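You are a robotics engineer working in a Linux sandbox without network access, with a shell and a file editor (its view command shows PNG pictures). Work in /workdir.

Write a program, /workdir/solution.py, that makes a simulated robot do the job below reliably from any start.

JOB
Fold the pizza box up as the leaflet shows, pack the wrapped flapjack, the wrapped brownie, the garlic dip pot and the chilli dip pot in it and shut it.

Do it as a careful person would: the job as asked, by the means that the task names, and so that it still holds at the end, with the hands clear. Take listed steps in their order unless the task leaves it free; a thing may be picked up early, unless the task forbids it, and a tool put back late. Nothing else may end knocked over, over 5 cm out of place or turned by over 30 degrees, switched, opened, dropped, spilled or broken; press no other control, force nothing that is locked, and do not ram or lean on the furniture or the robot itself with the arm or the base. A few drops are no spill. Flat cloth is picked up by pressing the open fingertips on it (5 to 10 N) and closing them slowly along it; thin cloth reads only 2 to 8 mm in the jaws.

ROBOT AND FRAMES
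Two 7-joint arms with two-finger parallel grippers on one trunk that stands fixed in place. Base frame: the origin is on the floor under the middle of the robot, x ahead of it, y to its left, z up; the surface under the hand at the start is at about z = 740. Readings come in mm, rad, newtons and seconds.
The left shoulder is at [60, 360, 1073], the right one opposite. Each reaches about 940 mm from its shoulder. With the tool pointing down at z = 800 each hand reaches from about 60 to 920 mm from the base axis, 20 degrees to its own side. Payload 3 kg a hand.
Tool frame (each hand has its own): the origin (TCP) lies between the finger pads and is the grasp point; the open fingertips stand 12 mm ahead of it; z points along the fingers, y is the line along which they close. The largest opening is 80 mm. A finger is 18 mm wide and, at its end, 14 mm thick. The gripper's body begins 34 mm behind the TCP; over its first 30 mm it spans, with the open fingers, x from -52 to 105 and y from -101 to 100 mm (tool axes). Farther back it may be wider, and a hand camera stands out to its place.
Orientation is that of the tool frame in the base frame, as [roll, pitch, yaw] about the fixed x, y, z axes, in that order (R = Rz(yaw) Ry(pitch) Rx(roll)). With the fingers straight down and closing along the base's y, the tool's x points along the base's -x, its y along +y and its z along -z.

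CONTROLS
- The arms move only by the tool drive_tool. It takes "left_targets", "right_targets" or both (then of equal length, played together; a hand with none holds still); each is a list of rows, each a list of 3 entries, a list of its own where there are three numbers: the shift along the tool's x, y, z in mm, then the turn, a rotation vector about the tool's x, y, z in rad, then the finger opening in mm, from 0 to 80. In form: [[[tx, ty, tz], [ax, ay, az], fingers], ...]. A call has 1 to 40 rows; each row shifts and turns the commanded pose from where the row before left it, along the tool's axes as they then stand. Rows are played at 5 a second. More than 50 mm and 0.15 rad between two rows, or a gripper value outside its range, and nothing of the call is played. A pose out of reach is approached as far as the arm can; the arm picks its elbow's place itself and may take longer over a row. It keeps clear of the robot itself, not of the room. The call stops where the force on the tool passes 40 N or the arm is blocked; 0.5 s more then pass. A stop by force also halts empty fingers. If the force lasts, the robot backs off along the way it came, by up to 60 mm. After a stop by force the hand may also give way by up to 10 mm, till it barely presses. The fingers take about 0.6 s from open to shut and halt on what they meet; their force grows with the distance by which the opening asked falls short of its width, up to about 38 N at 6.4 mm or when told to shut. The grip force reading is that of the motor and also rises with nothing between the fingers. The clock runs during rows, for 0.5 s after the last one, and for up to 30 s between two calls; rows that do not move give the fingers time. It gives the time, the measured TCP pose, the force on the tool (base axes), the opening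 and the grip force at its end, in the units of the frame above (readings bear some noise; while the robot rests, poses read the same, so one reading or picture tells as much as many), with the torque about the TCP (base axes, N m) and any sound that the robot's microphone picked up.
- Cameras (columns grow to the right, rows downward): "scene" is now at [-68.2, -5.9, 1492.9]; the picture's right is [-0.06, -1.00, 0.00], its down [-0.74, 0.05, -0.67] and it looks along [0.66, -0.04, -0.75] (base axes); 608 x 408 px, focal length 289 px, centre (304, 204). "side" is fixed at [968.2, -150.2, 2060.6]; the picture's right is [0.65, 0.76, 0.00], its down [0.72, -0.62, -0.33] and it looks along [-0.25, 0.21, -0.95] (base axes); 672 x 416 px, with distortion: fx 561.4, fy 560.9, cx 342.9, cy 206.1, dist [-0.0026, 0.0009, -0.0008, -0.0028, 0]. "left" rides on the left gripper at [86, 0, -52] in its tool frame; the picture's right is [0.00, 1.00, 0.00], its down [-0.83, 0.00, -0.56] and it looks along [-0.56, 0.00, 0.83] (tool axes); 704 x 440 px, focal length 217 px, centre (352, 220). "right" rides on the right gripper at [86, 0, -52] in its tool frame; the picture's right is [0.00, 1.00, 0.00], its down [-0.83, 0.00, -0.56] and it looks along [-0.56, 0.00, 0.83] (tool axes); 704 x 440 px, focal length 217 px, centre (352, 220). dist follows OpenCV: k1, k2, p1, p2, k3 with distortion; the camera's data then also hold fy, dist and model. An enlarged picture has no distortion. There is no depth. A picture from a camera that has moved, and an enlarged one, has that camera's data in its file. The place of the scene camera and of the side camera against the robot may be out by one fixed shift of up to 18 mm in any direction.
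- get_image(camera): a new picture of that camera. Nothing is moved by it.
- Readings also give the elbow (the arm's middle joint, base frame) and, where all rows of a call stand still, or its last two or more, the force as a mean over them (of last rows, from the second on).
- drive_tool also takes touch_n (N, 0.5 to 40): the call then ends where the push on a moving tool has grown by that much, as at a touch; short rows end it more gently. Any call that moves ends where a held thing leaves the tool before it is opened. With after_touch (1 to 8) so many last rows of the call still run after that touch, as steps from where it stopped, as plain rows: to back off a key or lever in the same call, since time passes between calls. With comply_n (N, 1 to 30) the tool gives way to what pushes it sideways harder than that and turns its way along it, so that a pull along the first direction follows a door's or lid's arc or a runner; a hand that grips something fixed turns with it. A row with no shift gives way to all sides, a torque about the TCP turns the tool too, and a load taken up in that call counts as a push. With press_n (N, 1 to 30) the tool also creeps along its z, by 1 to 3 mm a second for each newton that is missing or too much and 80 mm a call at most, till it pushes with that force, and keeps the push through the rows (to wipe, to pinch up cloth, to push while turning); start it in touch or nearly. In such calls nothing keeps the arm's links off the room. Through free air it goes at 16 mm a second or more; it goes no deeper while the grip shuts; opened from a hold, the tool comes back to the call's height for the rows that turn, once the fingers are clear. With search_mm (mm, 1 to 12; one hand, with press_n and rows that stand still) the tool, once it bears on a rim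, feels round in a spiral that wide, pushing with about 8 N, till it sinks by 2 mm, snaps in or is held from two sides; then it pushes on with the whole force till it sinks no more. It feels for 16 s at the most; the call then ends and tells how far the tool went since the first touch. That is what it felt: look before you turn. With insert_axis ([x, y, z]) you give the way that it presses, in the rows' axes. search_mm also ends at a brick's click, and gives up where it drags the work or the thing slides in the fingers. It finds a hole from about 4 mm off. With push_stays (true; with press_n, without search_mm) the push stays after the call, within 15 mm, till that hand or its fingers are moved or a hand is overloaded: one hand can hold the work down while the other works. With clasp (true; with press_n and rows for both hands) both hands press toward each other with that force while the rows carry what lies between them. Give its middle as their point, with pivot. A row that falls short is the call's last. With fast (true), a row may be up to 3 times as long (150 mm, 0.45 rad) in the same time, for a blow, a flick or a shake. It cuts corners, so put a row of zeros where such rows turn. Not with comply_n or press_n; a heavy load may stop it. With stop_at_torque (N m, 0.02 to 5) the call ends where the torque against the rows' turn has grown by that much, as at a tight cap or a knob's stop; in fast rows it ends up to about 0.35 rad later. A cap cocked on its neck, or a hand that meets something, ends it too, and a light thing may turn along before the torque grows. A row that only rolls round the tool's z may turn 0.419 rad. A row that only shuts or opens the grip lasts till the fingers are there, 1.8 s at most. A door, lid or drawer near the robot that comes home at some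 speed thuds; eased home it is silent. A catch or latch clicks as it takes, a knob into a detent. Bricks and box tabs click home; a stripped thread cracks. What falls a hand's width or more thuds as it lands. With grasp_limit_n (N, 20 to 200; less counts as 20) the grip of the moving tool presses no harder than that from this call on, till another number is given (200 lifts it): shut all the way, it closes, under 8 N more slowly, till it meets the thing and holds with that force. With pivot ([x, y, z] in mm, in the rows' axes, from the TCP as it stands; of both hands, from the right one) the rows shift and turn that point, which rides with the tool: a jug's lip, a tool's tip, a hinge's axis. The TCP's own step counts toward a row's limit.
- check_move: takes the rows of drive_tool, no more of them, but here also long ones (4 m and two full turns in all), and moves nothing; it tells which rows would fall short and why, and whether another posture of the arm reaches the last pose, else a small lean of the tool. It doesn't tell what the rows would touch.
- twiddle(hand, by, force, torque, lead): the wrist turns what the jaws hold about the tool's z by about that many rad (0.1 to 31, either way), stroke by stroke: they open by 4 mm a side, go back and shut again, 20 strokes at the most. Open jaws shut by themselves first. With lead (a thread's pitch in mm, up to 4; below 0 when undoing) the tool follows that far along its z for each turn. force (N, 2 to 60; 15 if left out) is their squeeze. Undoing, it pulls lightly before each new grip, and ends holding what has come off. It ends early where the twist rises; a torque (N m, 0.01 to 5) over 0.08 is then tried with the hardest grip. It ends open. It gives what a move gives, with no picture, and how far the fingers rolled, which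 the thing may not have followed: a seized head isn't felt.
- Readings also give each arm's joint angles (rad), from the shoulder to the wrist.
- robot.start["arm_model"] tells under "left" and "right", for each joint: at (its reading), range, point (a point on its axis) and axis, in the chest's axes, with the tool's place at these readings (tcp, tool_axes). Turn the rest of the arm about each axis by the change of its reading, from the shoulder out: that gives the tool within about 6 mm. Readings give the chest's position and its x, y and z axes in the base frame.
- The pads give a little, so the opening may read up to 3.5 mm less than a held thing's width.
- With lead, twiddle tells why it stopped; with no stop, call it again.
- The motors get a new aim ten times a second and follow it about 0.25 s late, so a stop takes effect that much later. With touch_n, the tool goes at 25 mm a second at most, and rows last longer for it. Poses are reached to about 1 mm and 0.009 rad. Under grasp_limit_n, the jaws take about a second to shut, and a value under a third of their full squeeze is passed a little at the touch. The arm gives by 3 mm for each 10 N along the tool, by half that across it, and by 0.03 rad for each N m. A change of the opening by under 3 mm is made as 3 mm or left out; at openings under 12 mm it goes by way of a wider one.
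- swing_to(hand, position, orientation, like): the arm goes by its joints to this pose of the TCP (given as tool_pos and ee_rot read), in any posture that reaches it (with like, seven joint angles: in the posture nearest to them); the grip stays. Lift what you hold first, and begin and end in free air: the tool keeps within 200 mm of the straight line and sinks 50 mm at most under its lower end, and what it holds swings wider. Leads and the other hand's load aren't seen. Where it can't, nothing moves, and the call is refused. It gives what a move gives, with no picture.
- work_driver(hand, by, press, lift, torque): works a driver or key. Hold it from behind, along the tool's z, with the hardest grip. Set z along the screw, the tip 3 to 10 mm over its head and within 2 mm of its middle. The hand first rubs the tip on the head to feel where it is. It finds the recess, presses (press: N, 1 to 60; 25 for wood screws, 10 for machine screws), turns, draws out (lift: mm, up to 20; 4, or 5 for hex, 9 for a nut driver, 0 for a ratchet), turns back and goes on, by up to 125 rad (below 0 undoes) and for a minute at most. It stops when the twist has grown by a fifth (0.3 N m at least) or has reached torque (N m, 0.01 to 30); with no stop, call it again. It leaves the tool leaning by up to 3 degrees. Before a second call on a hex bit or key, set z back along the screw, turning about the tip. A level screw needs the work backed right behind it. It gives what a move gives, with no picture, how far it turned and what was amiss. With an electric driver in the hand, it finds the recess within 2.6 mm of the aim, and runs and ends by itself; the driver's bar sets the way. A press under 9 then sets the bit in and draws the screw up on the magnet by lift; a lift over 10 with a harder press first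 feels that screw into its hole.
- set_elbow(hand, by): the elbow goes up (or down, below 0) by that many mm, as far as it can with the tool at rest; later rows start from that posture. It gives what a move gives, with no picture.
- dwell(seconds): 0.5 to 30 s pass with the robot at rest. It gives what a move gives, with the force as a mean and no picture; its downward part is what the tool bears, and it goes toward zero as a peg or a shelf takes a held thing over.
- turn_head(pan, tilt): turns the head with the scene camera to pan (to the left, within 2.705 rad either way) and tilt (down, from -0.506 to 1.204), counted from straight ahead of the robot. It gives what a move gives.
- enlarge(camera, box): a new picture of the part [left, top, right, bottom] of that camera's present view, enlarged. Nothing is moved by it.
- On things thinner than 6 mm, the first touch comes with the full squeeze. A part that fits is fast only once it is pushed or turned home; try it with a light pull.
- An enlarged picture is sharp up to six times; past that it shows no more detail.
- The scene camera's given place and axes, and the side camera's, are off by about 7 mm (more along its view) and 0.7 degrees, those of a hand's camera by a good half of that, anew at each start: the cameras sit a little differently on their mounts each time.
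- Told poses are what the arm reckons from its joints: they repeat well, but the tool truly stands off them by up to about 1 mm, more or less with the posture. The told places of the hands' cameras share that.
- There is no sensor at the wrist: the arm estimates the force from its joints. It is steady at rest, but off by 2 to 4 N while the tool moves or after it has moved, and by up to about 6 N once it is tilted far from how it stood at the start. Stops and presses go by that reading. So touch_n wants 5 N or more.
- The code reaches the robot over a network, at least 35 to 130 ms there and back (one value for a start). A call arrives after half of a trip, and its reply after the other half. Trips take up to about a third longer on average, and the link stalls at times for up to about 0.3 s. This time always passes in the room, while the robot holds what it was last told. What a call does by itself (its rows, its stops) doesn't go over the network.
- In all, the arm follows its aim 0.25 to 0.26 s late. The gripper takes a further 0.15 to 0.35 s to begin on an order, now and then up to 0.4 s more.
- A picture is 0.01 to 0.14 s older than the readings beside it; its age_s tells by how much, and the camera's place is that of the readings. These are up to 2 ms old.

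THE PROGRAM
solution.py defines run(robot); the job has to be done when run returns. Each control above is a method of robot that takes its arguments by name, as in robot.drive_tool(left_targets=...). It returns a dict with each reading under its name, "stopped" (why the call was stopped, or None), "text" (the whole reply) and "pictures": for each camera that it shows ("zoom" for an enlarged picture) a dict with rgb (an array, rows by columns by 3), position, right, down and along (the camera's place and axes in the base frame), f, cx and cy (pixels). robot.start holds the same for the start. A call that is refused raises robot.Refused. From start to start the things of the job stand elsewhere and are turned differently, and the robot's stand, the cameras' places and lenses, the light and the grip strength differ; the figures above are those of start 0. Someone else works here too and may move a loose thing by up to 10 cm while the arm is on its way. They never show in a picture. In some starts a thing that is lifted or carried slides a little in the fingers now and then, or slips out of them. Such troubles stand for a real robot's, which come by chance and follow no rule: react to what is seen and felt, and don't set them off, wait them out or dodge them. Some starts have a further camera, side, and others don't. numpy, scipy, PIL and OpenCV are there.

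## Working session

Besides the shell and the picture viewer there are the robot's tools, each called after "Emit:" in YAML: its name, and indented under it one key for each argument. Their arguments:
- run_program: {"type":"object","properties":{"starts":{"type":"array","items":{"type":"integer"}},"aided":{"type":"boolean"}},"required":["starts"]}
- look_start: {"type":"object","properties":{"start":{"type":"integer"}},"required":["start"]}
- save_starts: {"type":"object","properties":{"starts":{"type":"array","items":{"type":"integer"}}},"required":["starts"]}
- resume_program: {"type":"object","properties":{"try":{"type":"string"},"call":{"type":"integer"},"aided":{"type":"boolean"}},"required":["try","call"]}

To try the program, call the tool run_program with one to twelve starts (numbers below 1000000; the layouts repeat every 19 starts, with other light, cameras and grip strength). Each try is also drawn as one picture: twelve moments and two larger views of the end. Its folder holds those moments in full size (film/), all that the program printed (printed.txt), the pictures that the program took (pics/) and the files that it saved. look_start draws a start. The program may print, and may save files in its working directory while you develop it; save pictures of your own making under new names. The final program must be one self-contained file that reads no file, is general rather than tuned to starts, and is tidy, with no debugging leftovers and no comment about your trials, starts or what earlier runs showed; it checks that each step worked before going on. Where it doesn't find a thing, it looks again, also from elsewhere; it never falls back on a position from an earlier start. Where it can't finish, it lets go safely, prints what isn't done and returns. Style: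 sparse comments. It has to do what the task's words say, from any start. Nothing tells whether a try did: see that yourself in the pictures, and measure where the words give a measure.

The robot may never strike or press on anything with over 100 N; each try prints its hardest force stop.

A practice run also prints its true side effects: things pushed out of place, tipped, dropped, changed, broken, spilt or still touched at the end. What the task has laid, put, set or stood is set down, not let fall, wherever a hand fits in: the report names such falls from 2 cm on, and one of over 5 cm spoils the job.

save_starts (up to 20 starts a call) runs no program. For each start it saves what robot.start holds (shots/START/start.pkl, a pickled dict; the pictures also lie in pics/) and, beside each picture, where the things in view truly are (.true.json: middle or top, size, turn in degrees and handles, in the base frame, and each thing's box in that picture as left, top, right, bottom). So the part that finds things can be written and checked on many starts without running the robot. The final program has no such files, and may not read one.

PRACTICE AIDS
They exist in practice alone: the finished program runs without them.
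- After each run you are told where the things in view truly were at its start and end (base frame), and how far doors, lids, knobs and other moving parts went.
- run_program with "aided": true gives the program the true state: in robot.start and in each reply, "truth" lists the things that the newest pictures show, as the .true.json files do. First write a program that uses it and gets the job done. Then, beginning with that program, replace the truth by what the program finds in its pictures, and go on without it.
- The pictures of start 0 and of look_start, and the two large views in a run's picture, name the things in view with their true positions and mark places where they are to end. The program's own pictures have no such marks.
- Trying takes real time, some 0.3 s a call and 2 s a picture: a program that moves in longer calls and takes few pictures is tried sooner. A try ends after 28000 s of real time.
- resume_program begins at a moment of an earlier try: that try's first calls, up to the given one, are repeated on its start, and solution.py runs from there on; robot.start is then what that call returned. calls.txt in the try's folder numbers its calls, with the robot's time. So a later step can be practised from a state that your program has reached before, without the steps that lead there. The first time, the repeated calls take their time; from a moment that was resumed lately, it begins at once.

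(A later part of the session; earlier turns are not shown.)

View /workdir/runs/107_start192/film.png

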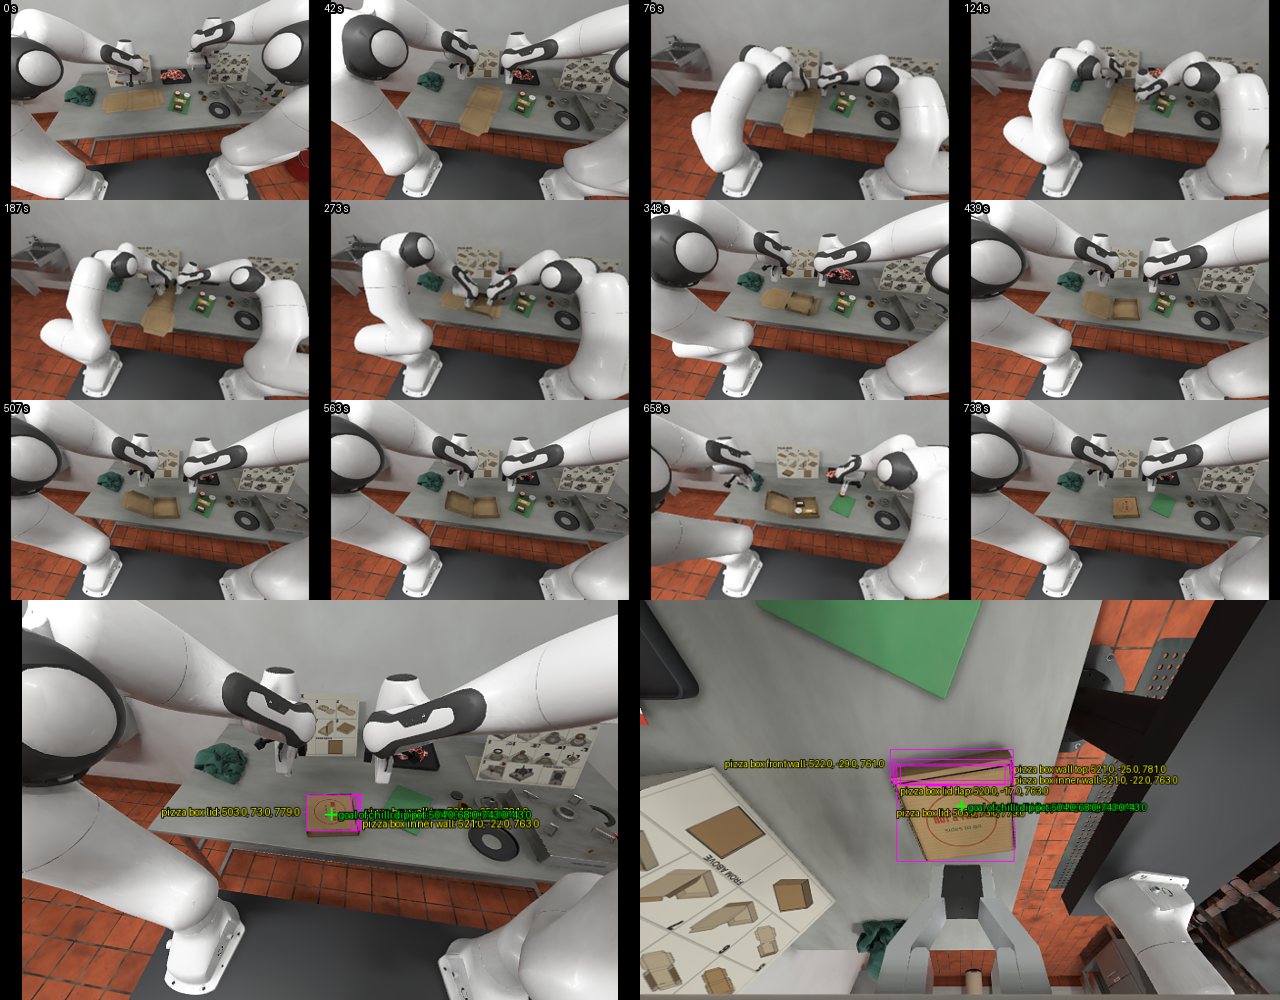

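Emit:
run_program:
  starts: [193,194,195,196,197,198,209,228]

```text
start 193: the program ran to its end; ended at 717 s after 468 calls; force stops 0; side effects: none; picture: runs/108_start193/film.png
truly, at the start (base frame, mm): pizza box middle [633.0, 116.0, 741.0], turned 46.0 degrees; wrapped flapjack middle [555.0, -258.0, 761.0], turned -150.0 degrees; pizza box inside top [632.0, 117.0, 743.0], turned 46.0 degrees; wrapped brownie middle [594.0, -325.0, 763.0], turned -150.0 degrees; garlic dip pot middle [551.0, -167.0, 765.0], turned -150.0 degrees; chilli dip pot middle [478.0, -209.0, 765.0], turned -150.0 degrees; green board middle [555.0, -257.0, 745.0], turned -150.0 degrees; pizza box back wall middle [550.0, 197.0, 741.0], turned to 0.0 degrees (shut 90.0, open 0.0); pizza box left back ear middle [473.0, 117.0, 741.0], turned to 0.0 degrees (shut 90.0, open 0.0); pizza box left side middle [556.0, 36.0, 741.0], turned to 0.0 degrees (shut 90.0, open 0.0); small flame crown middle [565.0, -460.0, 757.0], turned -90.0 degrees; pizza box right back ear middle [628.0, 276.0, 741.0], turned to 0.0 degrees (shut 90.0, open 0.0); pizza box lid middle [470.0, 274.0, 741.0], turned to 0.0 degrees (shut 90.0, open 0.0); pizza box left lid wing middle [397.0, 203.0, 741.0], turned to 0.0 degrees (shut 90.0, open 0.0); pizza box right side middle [711.0, 196.0, 741.0], turned to 0.0 degrees (shut 90.0, open 0.0); burner cap middle [645.0, -460.0, 748.0], turned -90.0 degrees
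truly, at the end (base frame, mm): pizza box middle [488.0, 64.0, 741.0], turned 6.0 degrees; wrapped flapjack middle [450.0, 37.0, 754.0], turned -84.0 degrees; pizza box inside top [488.0, 66.0, 743.0], turned 6.0 degrees; wrapped brownie middle [522.0, 110.0, 756.0], turned -84.0 degrees; garlic dip pot middle [445.0, 118.0, 758.0], turned -133.0 degrees; chilli dip pot middle [525.0, 34.0, 758.0], turned -159.0 degrees; pizza box wall top middle [497.0, -29.0, 781.0], turned to 78.1 degrees (shut 90.0, open 0.0); pizza box lid flap middle [496.0, -21.0, 764.0], turned to 85.8 degrees (shut 90.0, open 0.0); pizza box inner wall middle [497.0, -25.0, 763.0], turned to 100.6 degrees (shut 90.0, open 0.0); pizza box front wall middle [497.0, -32.0, 761.0], turned to 89.4 degrees (shut 90.0, open 0.0); pizza box back wall middle [478.0, 161.0, 761.0], turned to 86.8 degrees (shut 90.0, open 0.0); pizza box right back ear middle [547.0, 164.0, 761.0], turned to 89.3 degrees (shut 90.0, open 0.0); pizza box left front ear middle [430.0, -36.0, 761.0], turned to 89.5 degrees (shut 90.0, open 0.0); pizza box right front ear middle [564.0, -22.0, 761.0], turned to 89.5 degrees (shut 90.0, open 0.0); pizza box lid middle [487.0, 71.0, 780.0], turned to 93.6 degrees (shut 90.0, open 0.0); pizza box left back ear middle [410.0, 150.0, 761.0], turned to 89.3 degrees (shut 90.0, open 0.0)
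truly, parts that move: pizza box back wall turns from 90 (shut) to 0 (open) degrees: 0 at the start, -2.4 to 90.7 on the way, 86.8 at the end; pizza box left back ear turns from 90 (shut) to 0 (open) degrees: 0 at the start, -71.6 to 159.3 on the way, 89.3 at the end; pizza box left side turns from 90 (shut) to 0 (open) degrees: 0 at the start, 0 to 158.3 on the way, 89.9 at the end; pizza box right back ear turns from 90 (shut) to 0 (open) degrees: 0 at the start, -72.6 to 156 on the way, 89.3 at the end; pizza box lid turns from 90 (shut) to 0 (open) degrees: 0 at the start, -1.5 to 93.6 on the way, 93.6 at the end; pizza box left lid wing turns from 90 (shut) to 0 (open) degrees: 0 at the start, 0 to 172 on the way, 99.3 at the end; pizza box right side turns from 90 (shut) to 0 (open) degrees: 0 at the start, 0 to 158.6 on the way, 89.9 at the end; pizza box right lid wing turns from 90 (shut) to 0 (open) degrees: 0 at the start, 0 to 172 on the way, 97.6 at the end
The box is folded, packed and shut.

start 194: the program ran to its end; ended at 688 s after 458 calls; force stops 0; side effects: none; picture: runs/108_start194/film.png
truly, at the start (base frame, mm): pizza box middle [596.0, 150.0, 741.0], turned -9.0 degrees; wrapped flapjack middle [497.0, -172.0, 761.0], turned -126.0 degrees; pizza box inside top [596.0, 152.0, 743.0], turned -9.0 degrees; wrapped brownie middle [560.0, -217.0, 763.0], turned -126.0 degrees; garlic dip pot middle [456.0, -91.0, 765.0], turned -126.0 degrees; chilli dip pot middle [407.0, -159.0, 765.0], turned -126.0 degrees; pizza box left side middle [486.0, 168.0, 741.0], turned to 0.0 degrees (shut 90.0, open 0.0); pizza box left back ear middle [504.0, 282.0, 741.0], turned to 0.0 degrees (shut 90.0, open 0.0);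 pizza box back wall middle [614.0, 265.0, 741.0], turned to -0.0 degrees (shut 90.0, open 0.0); burner cap middle [595.0, -360.0, 748.0], turned -90.0 degrees; small flame crown middle [515.0, -360.0, 757.0], turned -90.0 degrees; pizza box left front ear middle [467.0, 52.0, 741.0], turned to 0.0 degrees (shut 90.0, open 0.0); pizza box left lid wing middle [531.0, 394.0, 741.0], turned to 0.0 degrees (shut 90.0, open 0.0); green board middle [497.0, -172.0, 745.0], turned -126.0 degrees; pizza box front wall middle [577.0, 36.0, 741.0], turned to -0.0 degrees (shut 90.0, open 0.0); pizza box lid middle [632.0, 375.0, 741.0], turned to 0.0 degrees (shut 90.0, open 0.0)
truly, at the end (base frame, mm): pizza box middle [441.0, 116.0, 741.0], turned 7.0 degrees; wrapped flapjack middle [406.0, 85.0, 754.0], turned -83.0 degrees; pizza box inside top [441.0, 118.0, 743.0], turned 7.0 degrees; wrapped brownie middle [475.0, 161.0, 756.0], turned -83.0 degrees; garlic dip pot middle [398.0, 166.0, 758.0], turned -108.0 degrees; chilli dip pot middle [478.0, 86.0, 758.0], turned -134.0 degrees; pizza box wall top middle [453.0, 23.0, 781.0], turned to 79.5 degrees (shut 90.0, open 0.0); pizza box right back ear middle [498.0, 218.0, 761.0], turned to 89.3 degrees (shut 90.0, open 0.0); pizza box right front ear middle [519.0, 32.0, 761.0], turned to 89.5 degrees (shut 90.0, open 0.0); pizza box lid flap middle [452.0, 32.0, 764.0], turned to 85.8 degrees (shut 90.0, open 0.0); pizza box front wall middle [453.0, 20.0, 761.0], turned to 89.3 degrees (shut 90.0, open 0.0); pizza box inner wall middle [452.0, 27.0, 763.0], turned to 99.3 degrees (shut 90.0, open 0.0); pizza box back wall middle [429.0, 213.0, 761.0], turned to 86.8 degrees (shut 90.0, open 0.0); pizza box lid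 middle [440.0, 123.0, 780.0], turned to 93.5 degrees (shut 90.0, open 0.0); pizza box right lid wing middle [525.0, 131.0, 765.0], turned to 97.6 degrees (shut 90.0, open 0.0); pizza box left front ear middle [386.0, 15.0, 761.0], turned to 89.5 degrees (shut 90.0, open 0.0)
truly, parts that move: pizza box left side turns from 90 (shut) to 0 (open) degrees: 0 at the start, 0 to 153.5 on the way, 90 at the end; pizza box left back ear turns from 90 (shut) to 0 (open) degrees: 0 at the start, -55.3 to 158.9 on the way, 89.3 at the end; pizza box back wall turns from 90 (shut) to 0 (open) degrees: -0 at the start, -2.3 to 90.7 on the way, 86.8 at the end; pizza box left front ear turns from 90 (shut) to 0 (open) degrees: 0 at the start, -55.4 to 155.6 on the way, 89.5 at the end; pizza box left lid wing turns from 90 (shut) to 0 (open) degrees: 0 at the start, 0 to 172 on the way, 96.6 at the end; pizza box front wall turns from 90 (shut) to 0 (open) degrees: -0 at the start, -0 to 91.7 on the way, 89.3 at the end; pizza box lid turns from 90 (shut) to 0 (open) degrees: 0 at the start, -1.9 to 93.5 on the way, 93.5 at the end; pizza box inner wall turns from 90 (shut) to 0 (open) degrees: 0 at the start, 0 to 109.6 on the way, 99.3 at the end
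The box is folded, packed and shut.

start 195: the program ran to its end; ended at 729 s after 468 calls; force stops 0; side effects: none; picture: runs/108_start195/film.png
truly, at the start (base frame, mm): pizza box middle [626.0, 213.0, 741.0], turned 34.0 degrees; wrapped flapjack middle [630.0, -80.0, 761.0], turned -95.0 degrees; pizza box inside top [625.0, 215.0, 743.0], turned 34.0 degrees; wrapped brownie middle [706.0, -86.0, 763.0], turned -95.0 degrees; garlic dip pot middle [552.0, -31.0, 765.0], turned -95.0 degrees; chilli dip pot middle [546.0, -115.0, 765.0], turned -95.0 degrees; pizza box left back ear middle [470.0, 247.0, 741.0], turned to 0.0 degrees (shut 90.0, open 0.0); pizza box back wall middle [561.0, 310.0, 741.0], turned to 0.0 degrees (shut 90.0, open 0.0); pizza box left side middle [534.0, 151.0, 741.0], turned to 0.0 degrees (shut 90.0, open 0.0); pizza box left lid wing middle [413.0, 347.0, 741.0], turned to 0.0 degrees (shut 90.0, open 0.0); pizza box lid middle [499.0, 402.0, 741.0], turned to 0.0 degrees (shut 90.0, open 0.0); small flame crown middle [565.0, -360.0, 757.0], turned -90.0 degrees; pizza box right back ear middle [654.0, 371.0, 741.0], turned to 0.0 degrees (shut 90.0, open 0.0); pizza box left front ear middle [599.0, 54.0, 741.0], turned to 0.0 degrees (shut 90.0, open 0.0); burner cap middle [645.0, -360.0, 748.0], turned -90.0 degrees; pizza box right side middle [718.0, 275.0, 741.0], turned to 0.0 degrees (shut 90.0, open 0.0)
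truly, at the end (base frame, mm): pizza box middle [420.0, 149.0, 741.0], turned 0.0 degrees; wrapped flapjack middle [382.0, 124.0, 754.0], turned -89.0 degrees; pizza box inside top [420.0, 151.0, 743.0], turned 0.0 degrees; wrapped brownie middle [459.0, 191.0, 756.0], turned -90.0 degrees; garlic dip pot middle [383.0, 205.0, 758.0], turned -84.0 degrees; chilli dip pot middle [453.0, 115.0, 758.0], turned -110.0 degrees; pizza box wall top middle [420.0, 55.0, 781.0], turned to 79.7 degrees (shut 90.0, open 0.0); pizza box right front ear middle [488.0, 56.0, 761.0], turned to 89.5 degrees (shut 90.0, open 0.0); pizza box right back ear middle [488.0, 243.0, 761.0], turned to 89.3 degrees (shut 90.0, open 0.0); pizza box inner wall middle [420.0, 59.0, 763.0], turned to 99.1 degrees (shut 90.0, open 0.0); pizza box front wall middle [421.0, 52.0, 761.0], turned to 89.3 degrees (shut 90.0, open 0.0); pizza box lid flap middle [420.0, 64.0, 762.0], turned to 85.4 degrees (shut 90.0, open 0.0); pizza box back wall middle [419.0, 247.0, 761.0], turned to 86.9 degrees (shut 90.0, open 0.0); pizza box lid middle [420.0, 156.0, 779.0], turned to 94.0 degrees (shut 90.0, open 0.0); pizza box right lid wing middle [504.0, 154.0, 764.0], turned to 99.4 degrees (shut 90.0, open 0.0); pizza box right side middle [511.0, 150.0, 761.0], turned to 90.0 degrees (shut 90.0, open 0.0)
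truly, parts that move: pizza box left back ear turns from 90 (shut) to 0 (open) degrees: 0 at the start, -70.8 to 157.1 on the way, 89.3 at the end; pizza box back wall turns from 90 (shut) to 0 (open) degrees: 0 at the start, -2.5 to 90.6 on the way, 86.9 at the end; pizza box left side turns from 90 (shut) to 0 (open) degrees: 0 at the start, 0 to 158.1 on the way, 90.1 at the end; pizza box left lid wing turns from 90 (shut) to 0 (open) degrees: 0 at the start, 0 to 172 on the way, 98.4 at the end; pizza box lid turns from 90 (shut) to 0 (open) degrees: 0 at the start, -1.7 to 94 on the way, 94 at the end; pizza box right back ear turns from 90 (shut) to 0 (open) degrees: 0 at the start, -69.4 to 156.8 on the way, 89.3 at the end; pizza box left front ear turns from 90 (shut) to 0 (open) degrees: 0 at the start, -68 to 156.2 on the way, 89.5 at the end; pizza box right side turns from 90 (shut) to 0 (open) degrees: 0 at the start, 0 to 157.7 on the way, 90 at the end
The box is folded, packed and shut.

start 196: the program ran to its end; ended at 686 s after 456 calls; force stops 0; side effects: none; picture: runs/108_start196/film.png
truly, at the start (base frame, mm): pizza box middle [646.0, 158.0, 741.0], turned 83.0 degrees; wrapped flapjack middle [652.0, -120.0, 761.0], turned 83.0 degrees; pizza box inside top [645.0, 158.0, 743.0], turned 83.0 degrees; wrapped brownie middle [576.0, -110.0, 763.0], turned 83.0 degrees; garlic dip pot middle [727.0, -172.0, 765.0], turned 83.0 degrees; chilli dip pot middle [738.0, -89.0, 765.0], turned 83.0 degrees; pizza box back wall middle [531.0, 172.0, 741.0], turned to 0.0 degrees (shut 90.0, open 0.0); pizza box left back ear middle [518.0, 62.0, 741.0], turned to 0.0 degrees (shut 90.0, open 0.0); pizza box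 lid middle [421.0, 185.0, 741.0], turned to 0.0 degrees (shut 90.0, open 0.0); pizza box left lid wing middle [406.0, 85.0, 741.0], turned to 0.0 degrees (shut 90.0, open 0.0); pizza box right back ear middle [545.0, 282.0, 741.0], turned to 0.0 degrees (shut 90.0, open 0.0); pizza box left side middle [633.0, 47.0, 741.0], turned to 0.0 degrees (shut 90.0, open 0.0); pizza box right lid wing middle [431.0, 287.0, 741.0], turned to 0.0 degrees (shut 90.0, open 0.0); pizza box right side middle [660.0, 268.0, 741.0], turned to 0.0 degrees (shut 90.0, open 0.0); pizza box lid flap middle [315.0, 198.0, 741.0], turned to 0.0 degrees (shut 90.0, open 0.0); small flame crown middle [565.0, -410.0, 757.0], turned -90.0 degrees
truly, at the end (base frame, mm): pizza box middle [432.0, 126.0, 741.0], turned 1.0 degrees; wrapped flapjack middle [393.0, 100.0, 754.0], turned 91.0 degrees; pizza box inside top [432.0, 128.0, 743.0], turned 1.0 degrees; wrapped brownie middle [470.0, 168.0, 756.0], turned 91.0 degrees; garlic dip pot middle [394.0, 183.0, 758.0], turned 93.0 degrees; chilli dip pot middle [466.0, 92.0, 758.0], turned 67.0 degrees; pizza box wall top middle [433.0, 33.0, 781.0], turned to 80.4 degrees (shut 90.0, open 0.0); pizza box right back ear middle [500.0, 221.0, 761.0], turned to 89.3 degrees (shut 90.0, open 0.0); pizza box right front ear middle [501.0, 34.0, 761.0], turned to 89.5 degrees (shut 90.0, open 0.0); pizza box lid flap middle [433.0, 41.0, 765.0], turned to 86.0 degrees (shut 90.0, open 0.0); pizza box front wall middle [434.0, 29.0, 761.0], turned to 89.3 degrees (shut 90.0, open 0.0); pizza box inner wall middle [433.0, 36.0, 763.0], turned to 98.4 degrees (shut 90.0, open 0.0); pizza box back wall middle [431.0, 224.0, 761.0], turned to 86.8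 degrees (shut 90.0, open 0.0); pizza box lid middle [432.0, 133.0, 780.0], turned to 93.3 degrees (shut 90.0, open 0.0); pizza box right lid wing middle [517.0, 132.0, 766.0], turned to 97.7 degrees (shut 90.0, open 0.0); pizza box right side middle [524.0, 127.0, 761.0], turned to 89.8 degrees (shut 90.0, open 0.0)
truly, parts that move: pizza box back wall turns from 90 (shut) to 0 (open) degrees: 0 at the start, -2.3 to 90.7 on the way, 86.8 at the end; pizza box left back ear turns from 90 (shut) to 0 (open) degrees: 0 at the start, -68.1 to 157.4 on the way, 89.3 at the end; pizza box lid turns from 90 (shut) to 0 (open) degrees: 0 at the start, -1.9 to 93.3 on the way, 93.3 at the end; pizza box left lid wing turns from 90 (shut) to 0 (open) degrees: 0 at the start, 0 to 172 on the way, 97.8 at the end; pizza box right back ear turns from 90 (shut) to 0 (open) degrees: 0 at the start, -64.9 to 154.6 on the way, 89.3 at the end; pizza box left side turns from 90 (shut) to 0 (open) degrees: 0 at the start, 0 to 157.3 on the way, 90 at the end; pizza box right lid wing turns from 90 (shut) to 0 (open) degrees: 0 at the start, 0 to 172 on the way, 97.7 at the end; pizza box right side turns from 90 (shut) to 0 (open) degrees: 0 at the start, 0 to 156.4 on the way, 89.8 at the end
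The box is folded, packed and shut.

start 197: the program ran to its end; ended at 693 s after 464 calls; force stops 0; side effects: none; picture: runs/108_start197/film.png
truly, at the start (base frame, mm): pizza box middle [605.0, 203.0, 741.0], turned 90.0 degrees; wrapped flapjack middle [553.0, -177.0, 761.0], turned -30.0 degrees; pizza box inside top [603.0, 203.0, 743.0], turned 90.0 degrees; wrapped brownie middle [591.0, -110.0, 763.0], turned -30.0 degrees; garlic dip pot middle [476.0, -226.0, 765.0], turned -30.0 degrees; chilli dip pot middle [549.0, -268.0, 765.0], turned -30.0 degrees; pizza box back wall middle [488.0, 202.0, 741.0], turned to 0.0 degrees (shut 90.0, open 0.0); pizza box left back ear middle [489.0, 91.0, 741.0], turned to 0.0 degrees (shut 90.0, open 0.0); burner cap middle [595.0, -410.0, 748.0], turned -90.0 degrees; pizza box right back ear middle [489.0, 313.0, 741.0], turned to 0.0 degrees (shut 90.0, open 0.0); pizza box lid middle [377.0, 202.0, 741.0], turned to 0.0 degrees (shut 90.0, open 0.0); green board middle [552.0, -178.0, 745.0], turned -30.0 degrees; pizza box left side middle [605.0, 92.0, 741.0], turned to 0.0 degrees (shut 90.0, open 0.0); small flame crown middle [515.0, -410.0, 757.0], turned -90.0 degrees; pizza box right side middle [604.0, 314.0, 741.0], turned to 0.0 degrees (shut 90.0, open 0.0); pizza box left lid wing middle [375.0, 100.0, 741.0], turned to 0.0 degrees (shut 90.0, open 0.0)
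truly, at the end (base frame, mm): pizza box middle [456.0, 105.0, 741.0], turned 7.0 degrees; wrapped flapjack middle [421.0, 76.0, 754.0], turned -83.0 degrees; pizza box inside top [456.0, 106.0, 743.0], turned 7.0 degrees; wrapped brownie middle [490.0, 152.0, 756.0], turned -83.0 degrees; garlic dip pot middle [413.0, 157.0, 758.0], turned -33.0 degrees; chilli dip pot middle [493.0, 75.0, 758.0], turned -39.0 degrees; pizza box wall top middle [467.0, 12.0, 781.0], turned to 80.2 degrees (shut 90.0, open 0.0); pizza box right back ear middle [513.0, 206.0, 761.0], turned to 89.3 degrees (shut 90.0, open 0.0); pizza box front wall middle [467.0, 9.0, 761.0], turned to 89.3 degrees (shut 90.0, open 0.0); pizza box inner wall middle [467.0, 16.0, 763.0], turned to 98.6 degrees (shut 90.0, open 0.0); pizza box lid flap middle [466.0, 20.0, 763.0], turned to 85.5 degrees (shut 90.0, open 0.0); pizza box right front ear middle [534.0, 20.0, 761.0], turned to 89.5 degrees (shut 90.0, open 0.0); pizza box back wall middle [444.0, 202.0, 761.0], turned to 86.9 degrees (shut 90.0, open 0.0); pizza box left front ear middle [400.0, 4.0, 761.0], turned to 89.5 degrees (shut 90.0, open 0.0); pizza box lid middle [455.0, 112.0, 779.0], turned to 93.9 degrees (shut 90.0, open 0.0); pizza box right lid wing middle [540.0, 119.0, 764.0], turned to 97.7 degrees (shut 90.0, open 0.0)
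truly, parts that move: pizza box back wall turns from 90 (shut) to 0 (open) degrees: 0 at the start, -2.3 to 90.7 on the way, 86.9 at the end; pizza box left back ear turns from 90 (shut) to 0 (open) degrees: 0 at the start, -69.3 to 154.5 on the way, 89.3 at the end; pizza box right back ear turns from 90 (shut) to 0 (open) degrees: 0 at the start, -68.1 to 154 on the way, 89.3 at the end; pizza box lid turns from 90 (shut) to 0 (open) degrees: 0 at the start, -1.5 to 93.9 on the way, 93.9 at the end; pizza box left side turns from 90 (shut) to 0 (open) degrees: 0 at the start, 0 to 157.6 on the way, 90 at the end; pizza box right side turns from 90 (shut) to 0 (open) degrees: 0 at the start, 0 to 157.3 on the way, 90 at the end; pizza box left lid wing turns from 90 (shut) to 0 (open) degrees: 0 at the start, 0 to 172 on the way, 97.7 at the end; pizza box right lid wing turns from 90 (shut) to 0 (open) degrees: 0 at the start, 0 to 172 on the way, 97.7 at the end
The box is folded, packed and shut.

start 198: the program ran to its end; ended at 681 s after 453 calls; force stops 0; side effects: none; picture: runs/108_start198/film.png
truly, at the start (base frame, mm): pizza box middle [590.0, 200.0, 741.0], turned 71.0 degrees; wrapped flapjack middle [526.0, -119.0, 761.0], turned 99.0 degrees; pizza box inside top [588.0, 201.0, 743.0], turned 71.0 degrees; wrapped brownie middle [450.0, -131.0, 763.0], turned 99.0 degrees; garlic dip pot middle [613.0, -147.0, 765.0], turned 99.0 degrees; chilli dip pot middle [599.0, -64.0, 765.0], turned 99.0 degrees; pizza box right side middle [627.0, 305.0, 741.0], turned to 0.0 degrees (shut 90.0, open 0.0); burner cap middle [595.0, -360.0, 748.0], turned -90.0 degrees; small flame crown middle [515.0, -360.0, 757.0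], turned -90.0 degrees; pizza box right back ear middle [517.0, 343.0, 741.0], turned to 0.0 degrees (shut 90.0, open 0.0); pizza box back wall middle [480.0, 239.0, 741.0], turned to 0.0 degrees (shut 90.0, open 0.0); pizza box right front ear middle [737.0, 266.0, 741.0], turned to 0.0 degrees (shut 90.0, open 0.0); pizza box front wall middle [700.0, 162.0, 741.0], turned to -0.0 degrees (shut 90.0, open 0.0); burner head middle [550.0, -470.0, 765.0], turned -90.0 degrees; pizza box wall top middle [721.0, 154.0, 741.0], turned to 0.0 degrees (shut 90.0, open 0.0); pizza box left side middle [553.0, 95.0, 741.0], turned to 0.0 degrees (shut 90.0, open 0.0)
truly, at the end (base frame, mm): pizza box middle [443.0, 111.0, 741.0], turned 6.0 degrees; wrapped flapjack middle [407.0, 83.0, 754.0], turned 96.0 degrees; pizza box inside top [443.0, 112.0, 743.0], turned 6.0 degrees; wrapped brownie middle [478.0, 157.0, 756.0], turned 97.0 degrees; garlic dip pot middle [400.0, 164.0, 758.0], turned 116.0 degrees; chilli dip pot middle [481.0, 82.0, 758.0], turned 90.0 degrees; pizza box wall top middle [453.0, 18.0, 781.0], turned to 78.0 degrees (shut 90.0, open 0.0); pizza box right back ear middle [502.0, 211.0, 761.0], turned to 89.2 degrees (shut 90.0, open 0.0); pizza box right front ear middle [521.0, 25.0, 761.0], turned to 89.5 degrees (shut 90.0, open 0.0); pizza box inner wall middle [453.0, 22.0, 763.0], turned to 100.7 degrees (shut 90.0, open 0.0); pizza box front wall middle [454.0, 15.0, 761.0], turned to 89.4 degrees (shut 90.0, open 0.0); pizza box lid flap middle [452.0, 26.0, 763.0], turned to 85.6 degrees (shut 90.0, open 0.0); pizza box back wall middle [432.0, 208.0, 761.0], turned to 86.9 degrees (shut 90.0, open 0.0); pizza box lid middle [442.0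, 118.0, 779.0], turned to 93.8 degrees (shut 90.0, open 0.0); pizza box left front ear middle [387.0, 10.0, 761.0], turned to 89.5 degrees (shut 90.0, open 0.0); pizza box right lid wing middle [527.0, 125.0, 765.0], turned to 96.1 degrees (shut 90.0, open 0.0)
truly, parts that move: pizza box right side turns from 90 (shut) to 0 (open) degrees: 0 at the start, 0 to 158.4 on the way, 89.1 at the end; pizza box right back ear turns from 90 (shut) to 0 (open) degrees: 0 at the start, -71.9 to 155.2 on the way, 89.2 at the end; pizza box back wall turns from 90 (shut) to 0 (open) degrees: 0 at the start, -2.5 to 90.7 on the way, 86.9 at the end; pizza box right front ear turns from 90 (shut) to 0 (open) degrees: 0 at the start, -67.6 to 156.1 on the way, 89.5 at the end; pizza box front wall turns from 90 (shut) to 0 (open) degrees: -0 at the start, -0 to 91.6 on the way, 89.4 at the end; pizza box wall top turns from 90 (shut) to 0 (open) degrees: 0 at the start, 0 to 97.7 on the way, 78 at the end; pizza box left side turns from 90 (shut) to 0 (open) degrees: 0 at the start, 0 to 157.2 on the way, 90 at the end; pizza box lid turns from 90 (shut) to 0 (open) degrees: 0 at the start, -1.9 to 93.8 on the way, 93.8 at the end
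The box is folded, packed and shut.

start 209: the program ran to its end; ended at 759 s after 494 calls; force stops 1, the hardest at 40 N; side effects: none; picture: runs/108_start209/film.png
truly, at the start (base frame, mm): pizza box middle [676.0, 190.0, 741.0], turned -6.0 degrees; wrapped flapjack middle [617.0, -159.0, 761.0], turned -167.0 degrees; pizza box inside top [676.0, 192.0, 743.0], turned -6.0 degrees; wrapped brownie middle [633.0, -234.0, 763.0], turned -167.0 degrees; garlic dip pot middle [640.0, -71.0, 765.0], turned -167.0 degrees; chilli dip pot middle [558.0, -89.0, 765.0], turned -167.0 degrees; pizza box left side middle [566.0, 202.0, 741.0], turned to 0.0 degrees (shut 90.0, open 0.0); pizza box left back ear middle [578.0, 317.0, 741.0], turned to 0.0 degrees (shut 90.0, open 0.0); pizza box left front ear middle [553.0, 85.0, 741.0], turned to -0.0 degrees (shut 90.0, open 0.0); pizza box back wall middle [689.0, 306.0, 742.0], turned to 0.2 degrees (shut 90.0, open 0.0); pizza box front wall middle [664.0, 74.0, 741.0], turned to -0.0 degrees (shut 90.0, open 0.0); pizza box wall top middle [661.0, 52.0, 741.0], turned to 0.0 degrees (shut 90.0, open 0.0); pizza box inner wall middle [659.0, 29.0, 741.0], turned to 0.0 degrees (shut 90.0, open 0.0); pizza box right side middle [787.0, 178.0, 741.0], turned to 0.0 degrees (shut 90.0, open 0.0); green board middle [616.0, -158.0, 745.0], turned -167.0 degrees; pizza box left lid wing middle [599.0, 430.0, 743.0], turned to -0.0 degrees (shut 90.0, open 0.0)
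truly, at the end (base frame, mm): pizza box middle [472.0, 92.0, 741.0], turned 0.0 degrees; wrapped flapjack middle [435.0, 66.0, 754.0], turned -89.0 degrees; pizza box inside top [472.0, 93.0, 743.0], turned 0.0 degrees; wrapped brownie middle [512.0, 132.0, 756.0], turned -89.0 degrees; garlic dip pot middle [435.0, 148.0, 758.0], turned -156.0 degrees; chilli dip pot middle [506.0, 58.0, 758.0], turned 178.0 degrees; pizza box wall top middle [472.0, -2.0, 781.0], turned to 78.2 degrees (shut 90.0, open 0.0); pizza box inner wall middle [472.0, 2.0, 763.0], turned to 100.5 degrees (shut 90.0, open 0.0); pizza box front wall middle [472.0, -5.0, 761.0], turned to 89.4 degrees (shut 90.0, open 0.0); pizza box lid flap middle [472.0, 6.0, 763.0], turned to 85.6 degrees (shut 90.0, open 0.0); pizza box back wall middle [471.0, 189.0, 761.0], turned to 86.9 degrees (shut 90.0, open 0.0); pizza box right front ear middle [540.0, -1.0, 761.0], turned to 89.5 degrees (shut 90.0, open 0.0); pizza box right back ear middle [540.0, 186.0, 761.0], turned to 89.2 degrees (shut 90.0, open 0.0); pizza box lid middle [472.0, 99.0, 779.0], turned to 93.8 degrees (shut 90.0, open 0.0); pizza box left front ear middle [405.0, -2.0, 761.0], turned to 89.5 degrees (shut 90.0, open 0.0); pizza box left back ear middle [402.0, 185.0, 761.0], turned to 89.3 degrees (shut 90.0, open 0.0)
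truly, parts that move: pizza box left side turns from 90 (shut) to 0 (open) degrees: 0 at the start, 0 to 155.7 on the way, 89.7 at the end; pizza box left back ear turns from 90 (shut) to 0 (open) degrees: 0 at the start, -62.9 to 155.4 on the way, 89.3 at the end; pizza box left front ear turns from 90 (shut) to 0 (open) degrees: -0 at the start, -62.9 to 155.8 on the way, 89.5 at the end; pizza box back wall turns from 90 (shut) to 0 (open) degrees: 0.2 at the start, -2.3 to 90.7 on the way, 86.9 at the end; pizza box front wall turns from 90 (shut) to 0 (open) degrees: -0 at the start, -0 to 91.7 on the way, 89.4 at the end; pizza box wall top turns from 90 (shut) to 0 (open) degrees: 0 at the start, 0 to 95.3 on the way, 78.2 at the end; pizza box inner wall turns from 90 (shut) to 0 (open) degrees: 0 at the start, 0 to 109 on the way, 100.5 at the end; pizza box right side turns from 90 (shut) to 0 (open) degrees: 0 at the start, 0 to 158 on the way, 89.6 at the end
moving the box: stopped in row 12 (right hand): the force on the tool passed its limit at 40 N (the readings are from after the stop); the commanded pose is now the measured one
The box is folded, packed and shut.

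start 228: the program ran to its end; ended at 753 s after 493 calls; force stops 0; side effects: none; picture: runs/108_start228/film.png
truly, at the start (base frame, mm): pizza box middle [676.0, 190.0, 741.0], turned -6.0 degrees; wrapped flapjack middle [617.0, -159.0, 761.0], turned -167.0 degrees; pizza box inside top [676.0, 192.0, 743.0], turned -6.0 degrees; wrapped brownie middle [634.0, -234.0, 763.0], turned -167.0 degrees; garlic dip pot middle [640.0, -71.0, 765.0], turned -167.0 degrees; chilli dip pot middle [558.0, -89.0, 765.0], turned -167.0 degrees; pizza box left side middle [566.0, 202.0, 741.0], turned to 0.0 degrees (shut 90.0, open 0.0); pizza box left back ear middle [578.0, 317.0, 741.0], turned to 0.0 degrees (shut 90.0, open 0.0); pizza box left front ear middle [553.0, 85.0, 741.0], turned to -0.0 degrees (shut 90.0, open 0.0); pizza box back wall middle [688.0, 306.0, 742.0], turned to 0.2 degrees (shut 90.0, open 0.0); pizza box front wall middle [664.0, 75.0, 741.0], turned to -0.0 degrees (shut 90.0, open 0.0); pizza box left lid wing middle [599.0, 430.0, 743.0], turned to -0.0 degrees (shut 90.0, open 0.0); green board middle [616.0, -158.0, 745.0], turned -167.0 degrees; pizza box wall top middle [661.0, 52.0, 741.0], turned to 0.0 degrees (shut 90.0, open 0.0); pizza box inner wall middle [659.0, 30.0, 741.0], turned to 0.0 degrees (shut 90.0, open 0.0); pizza box lid middle [700.0, 416.0, 743.0], turned to 0.4 degrees (shut 90.0, open 0.0)
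truly, at the end (base frame, mm): pizza box middle [477.0, 91.0, 741.0], turned 1.0 degrees; wrapped flapjack middle [440.0, 62.0, 754.0], turned -89.0 degrees; pizza box inside top [477.0, 92.0, 743.0], turned 1.0 degrees; wrapped brownie middle [517.0, 130.0, 756.0], turned -89.0 degrees; garlic dip pot middle [441.0, 147.0, 758.0], turned -155.0 degrees; chilli dip pot middle [512.0, 57.0, 758.0], turned 179.0 degrees; pizza box wall top middle [478.0, -3.0, 781.0], turned to 80.5 degrees (shut 90.0, open 0.0); pizza box front wall middle [478.0, -6.0, 761.0], turned to 89.3 degrees (shut 90.0, open 0.0); pizza box inner wall middle [478.0, 1.0, 762.0], turned to 98.3 degrees (shut 90.0, open 0.0); pizza box lid flap middle [478.0, 5.0, 763.0], turned to 85.6 degrees (shut 90.0, open 0.0); pizza box back wall middle [475.0, 188.0, 761.0], turned to 86.9 degrees (shut 90.0, open 0.0); pizza box right front ear middle [546.0, -2.0, 761.0], turned to 89.5 degrees (shut 90.0, open 0.0); pizza box right back ear middle [544.0, 185.0, 761.0], turned to 89.3 degrees (shut 90.0, open 0.0); pizza box left front ear middle [411.0, -4.0, 761.0], turned to 89.5 degrees (shut 90.0, open 0.0); pizza box lid middle [476.0, 98.0, 779.0], turned to 93.8 degrees (shut 90.0, open 0.0); pizza box left back ear middle [406.0, 183.0, 761.0], turned to 89.3 degrees (shut 90.0, open 0.0)
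truly, parts that move: pizza box left side turns from 90 (shut) to 0 (open) degrees: 0 at the start, 0 to 158.1 on the way, 89.7 at the end; pizza box left back ear turns from 90 (shut) to 0 (open) degrees: 0 at the start, -71 to 158.4 on the way, 89.3 at the end; pizza box left front ear turns from 90 (shut) to 0 (open) degrees: -0 at the start, -67.7 to 157.3 on the way, 89.5 at the end; pizza box back wall turns from 90 (shut) to 0 (open) degrees: 0.2 at the start, -2.4 to 90.7 on the way, 86.9 at the end; pizza box front wall turns from 90 (shut) to 0 (open) degrees: -0 at the start, -0 to 90.9 on the way, 89.3 at the end; pizza box left lid wing turns from 90 (shut) to 0 (open) degrees: -0 at the start, -0 to 172 on the way, 98.8 at the end; pizza box wall top turns from 90 (shut) to 0 (open) degrees: 0 at the start, 0 to 98.4 on the way, 80.5 at the end; pizza box inner wall turns from 90 (shut) to 0 (open) degrees: 0 at the start, 0 to 111.2 on the way, 98.3 at the end
The box is folded, packed and shut.
```

```bash
cd /workdir; cmp solution.py keep_107.py && cmp solution.py runs/108_start228/solution.py && echo same; grep -nE "open\(|pickle|truth|sleep|import " solution.py; awk 'length>120' solution.py | wc -l; grep -n "#" solution.py; python3 - <<'E'
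from PIL import Image, ImageDraw
import glob
ds=sorted(glob.glob('/workdir/runs/107_start*')+glob.glob('/workdir/runs/108_start*'))
W,H=320,220
M=Image.new('RGB',(W*5,H*4))
for i,d in enumerate(ds):
    f=sorted(glob.glob(d+'/film/*.png'))[-1]
    im=Image.open(f).convert('RGB'); w,h=im.size
    im=im.crop((int(w*.27),int(h*.28),int(w*.77),int(h*.78))).resize((W,H),Image.LANCZOS)
    ImageDraw.Draw(im).text((4,4),d.split('start')[-1],fill=(255,255,0))
    M.paste(im,(i%5*W,i//5*H))
M.save('/workdir/v/ends.png')
E
```

```text
same
6:import re
7:from contextlib import suppress
8:from functools import partial
9:from itertools import zip_longest
10:from typing import NamedTuple
12:import cv2
13:import numpy as np
14:from numpy.linalg import norm
15:from scipy.spatial.transform import Rotation
0
19:HEADING = {'left': 115, 'right': 245}  # where the hand camera stands with the wrist mid-range
266:# name: parent, a point of the crease, the heading from the crease onto the panel, the flat outline
532:# top face, height, white label, colour against the table, place in the box
580:    bare: np.ndarray  # nothing may stand here
581:    low: np.ndarray  # nothing taller than the food may stand here
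582:    borne: np.ndarray  # this has to lie on the table
583:    reach: list  # hand, fingertip, rotation
584:    yaws: tuple = (-180, 0, 180)  # least, best, most
639:        self.reserve = 0  # of reach; it grows when an arm falls short
943:GRIP_HEIGHT = 6  # of the fingertips over the food's underside
944:CARRY_HEIGHT, SHUT_HEIGHT = 55, 49  # of the fingertips over the table
961:    shift: float  # from the middle of the food, along it
984:        if far <= 5:  # a small lift leaves a flat edge just off the table, which gives a deeper hold
1112:                with suppress(Trouble):  # the box may jerk as it is released
```

View /workdir/v/ends.png

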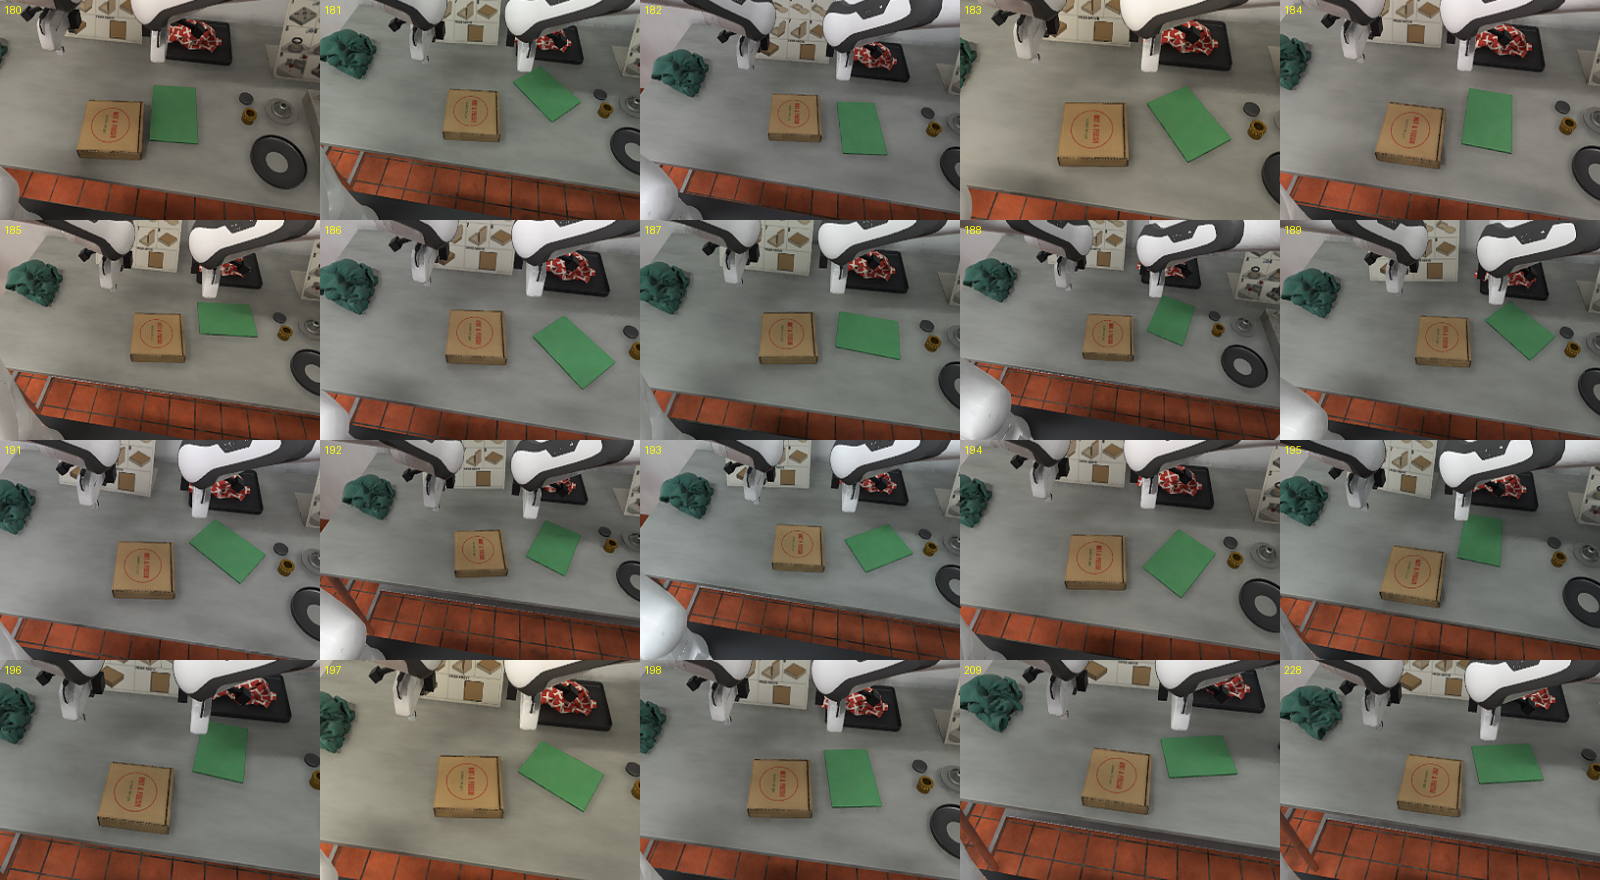

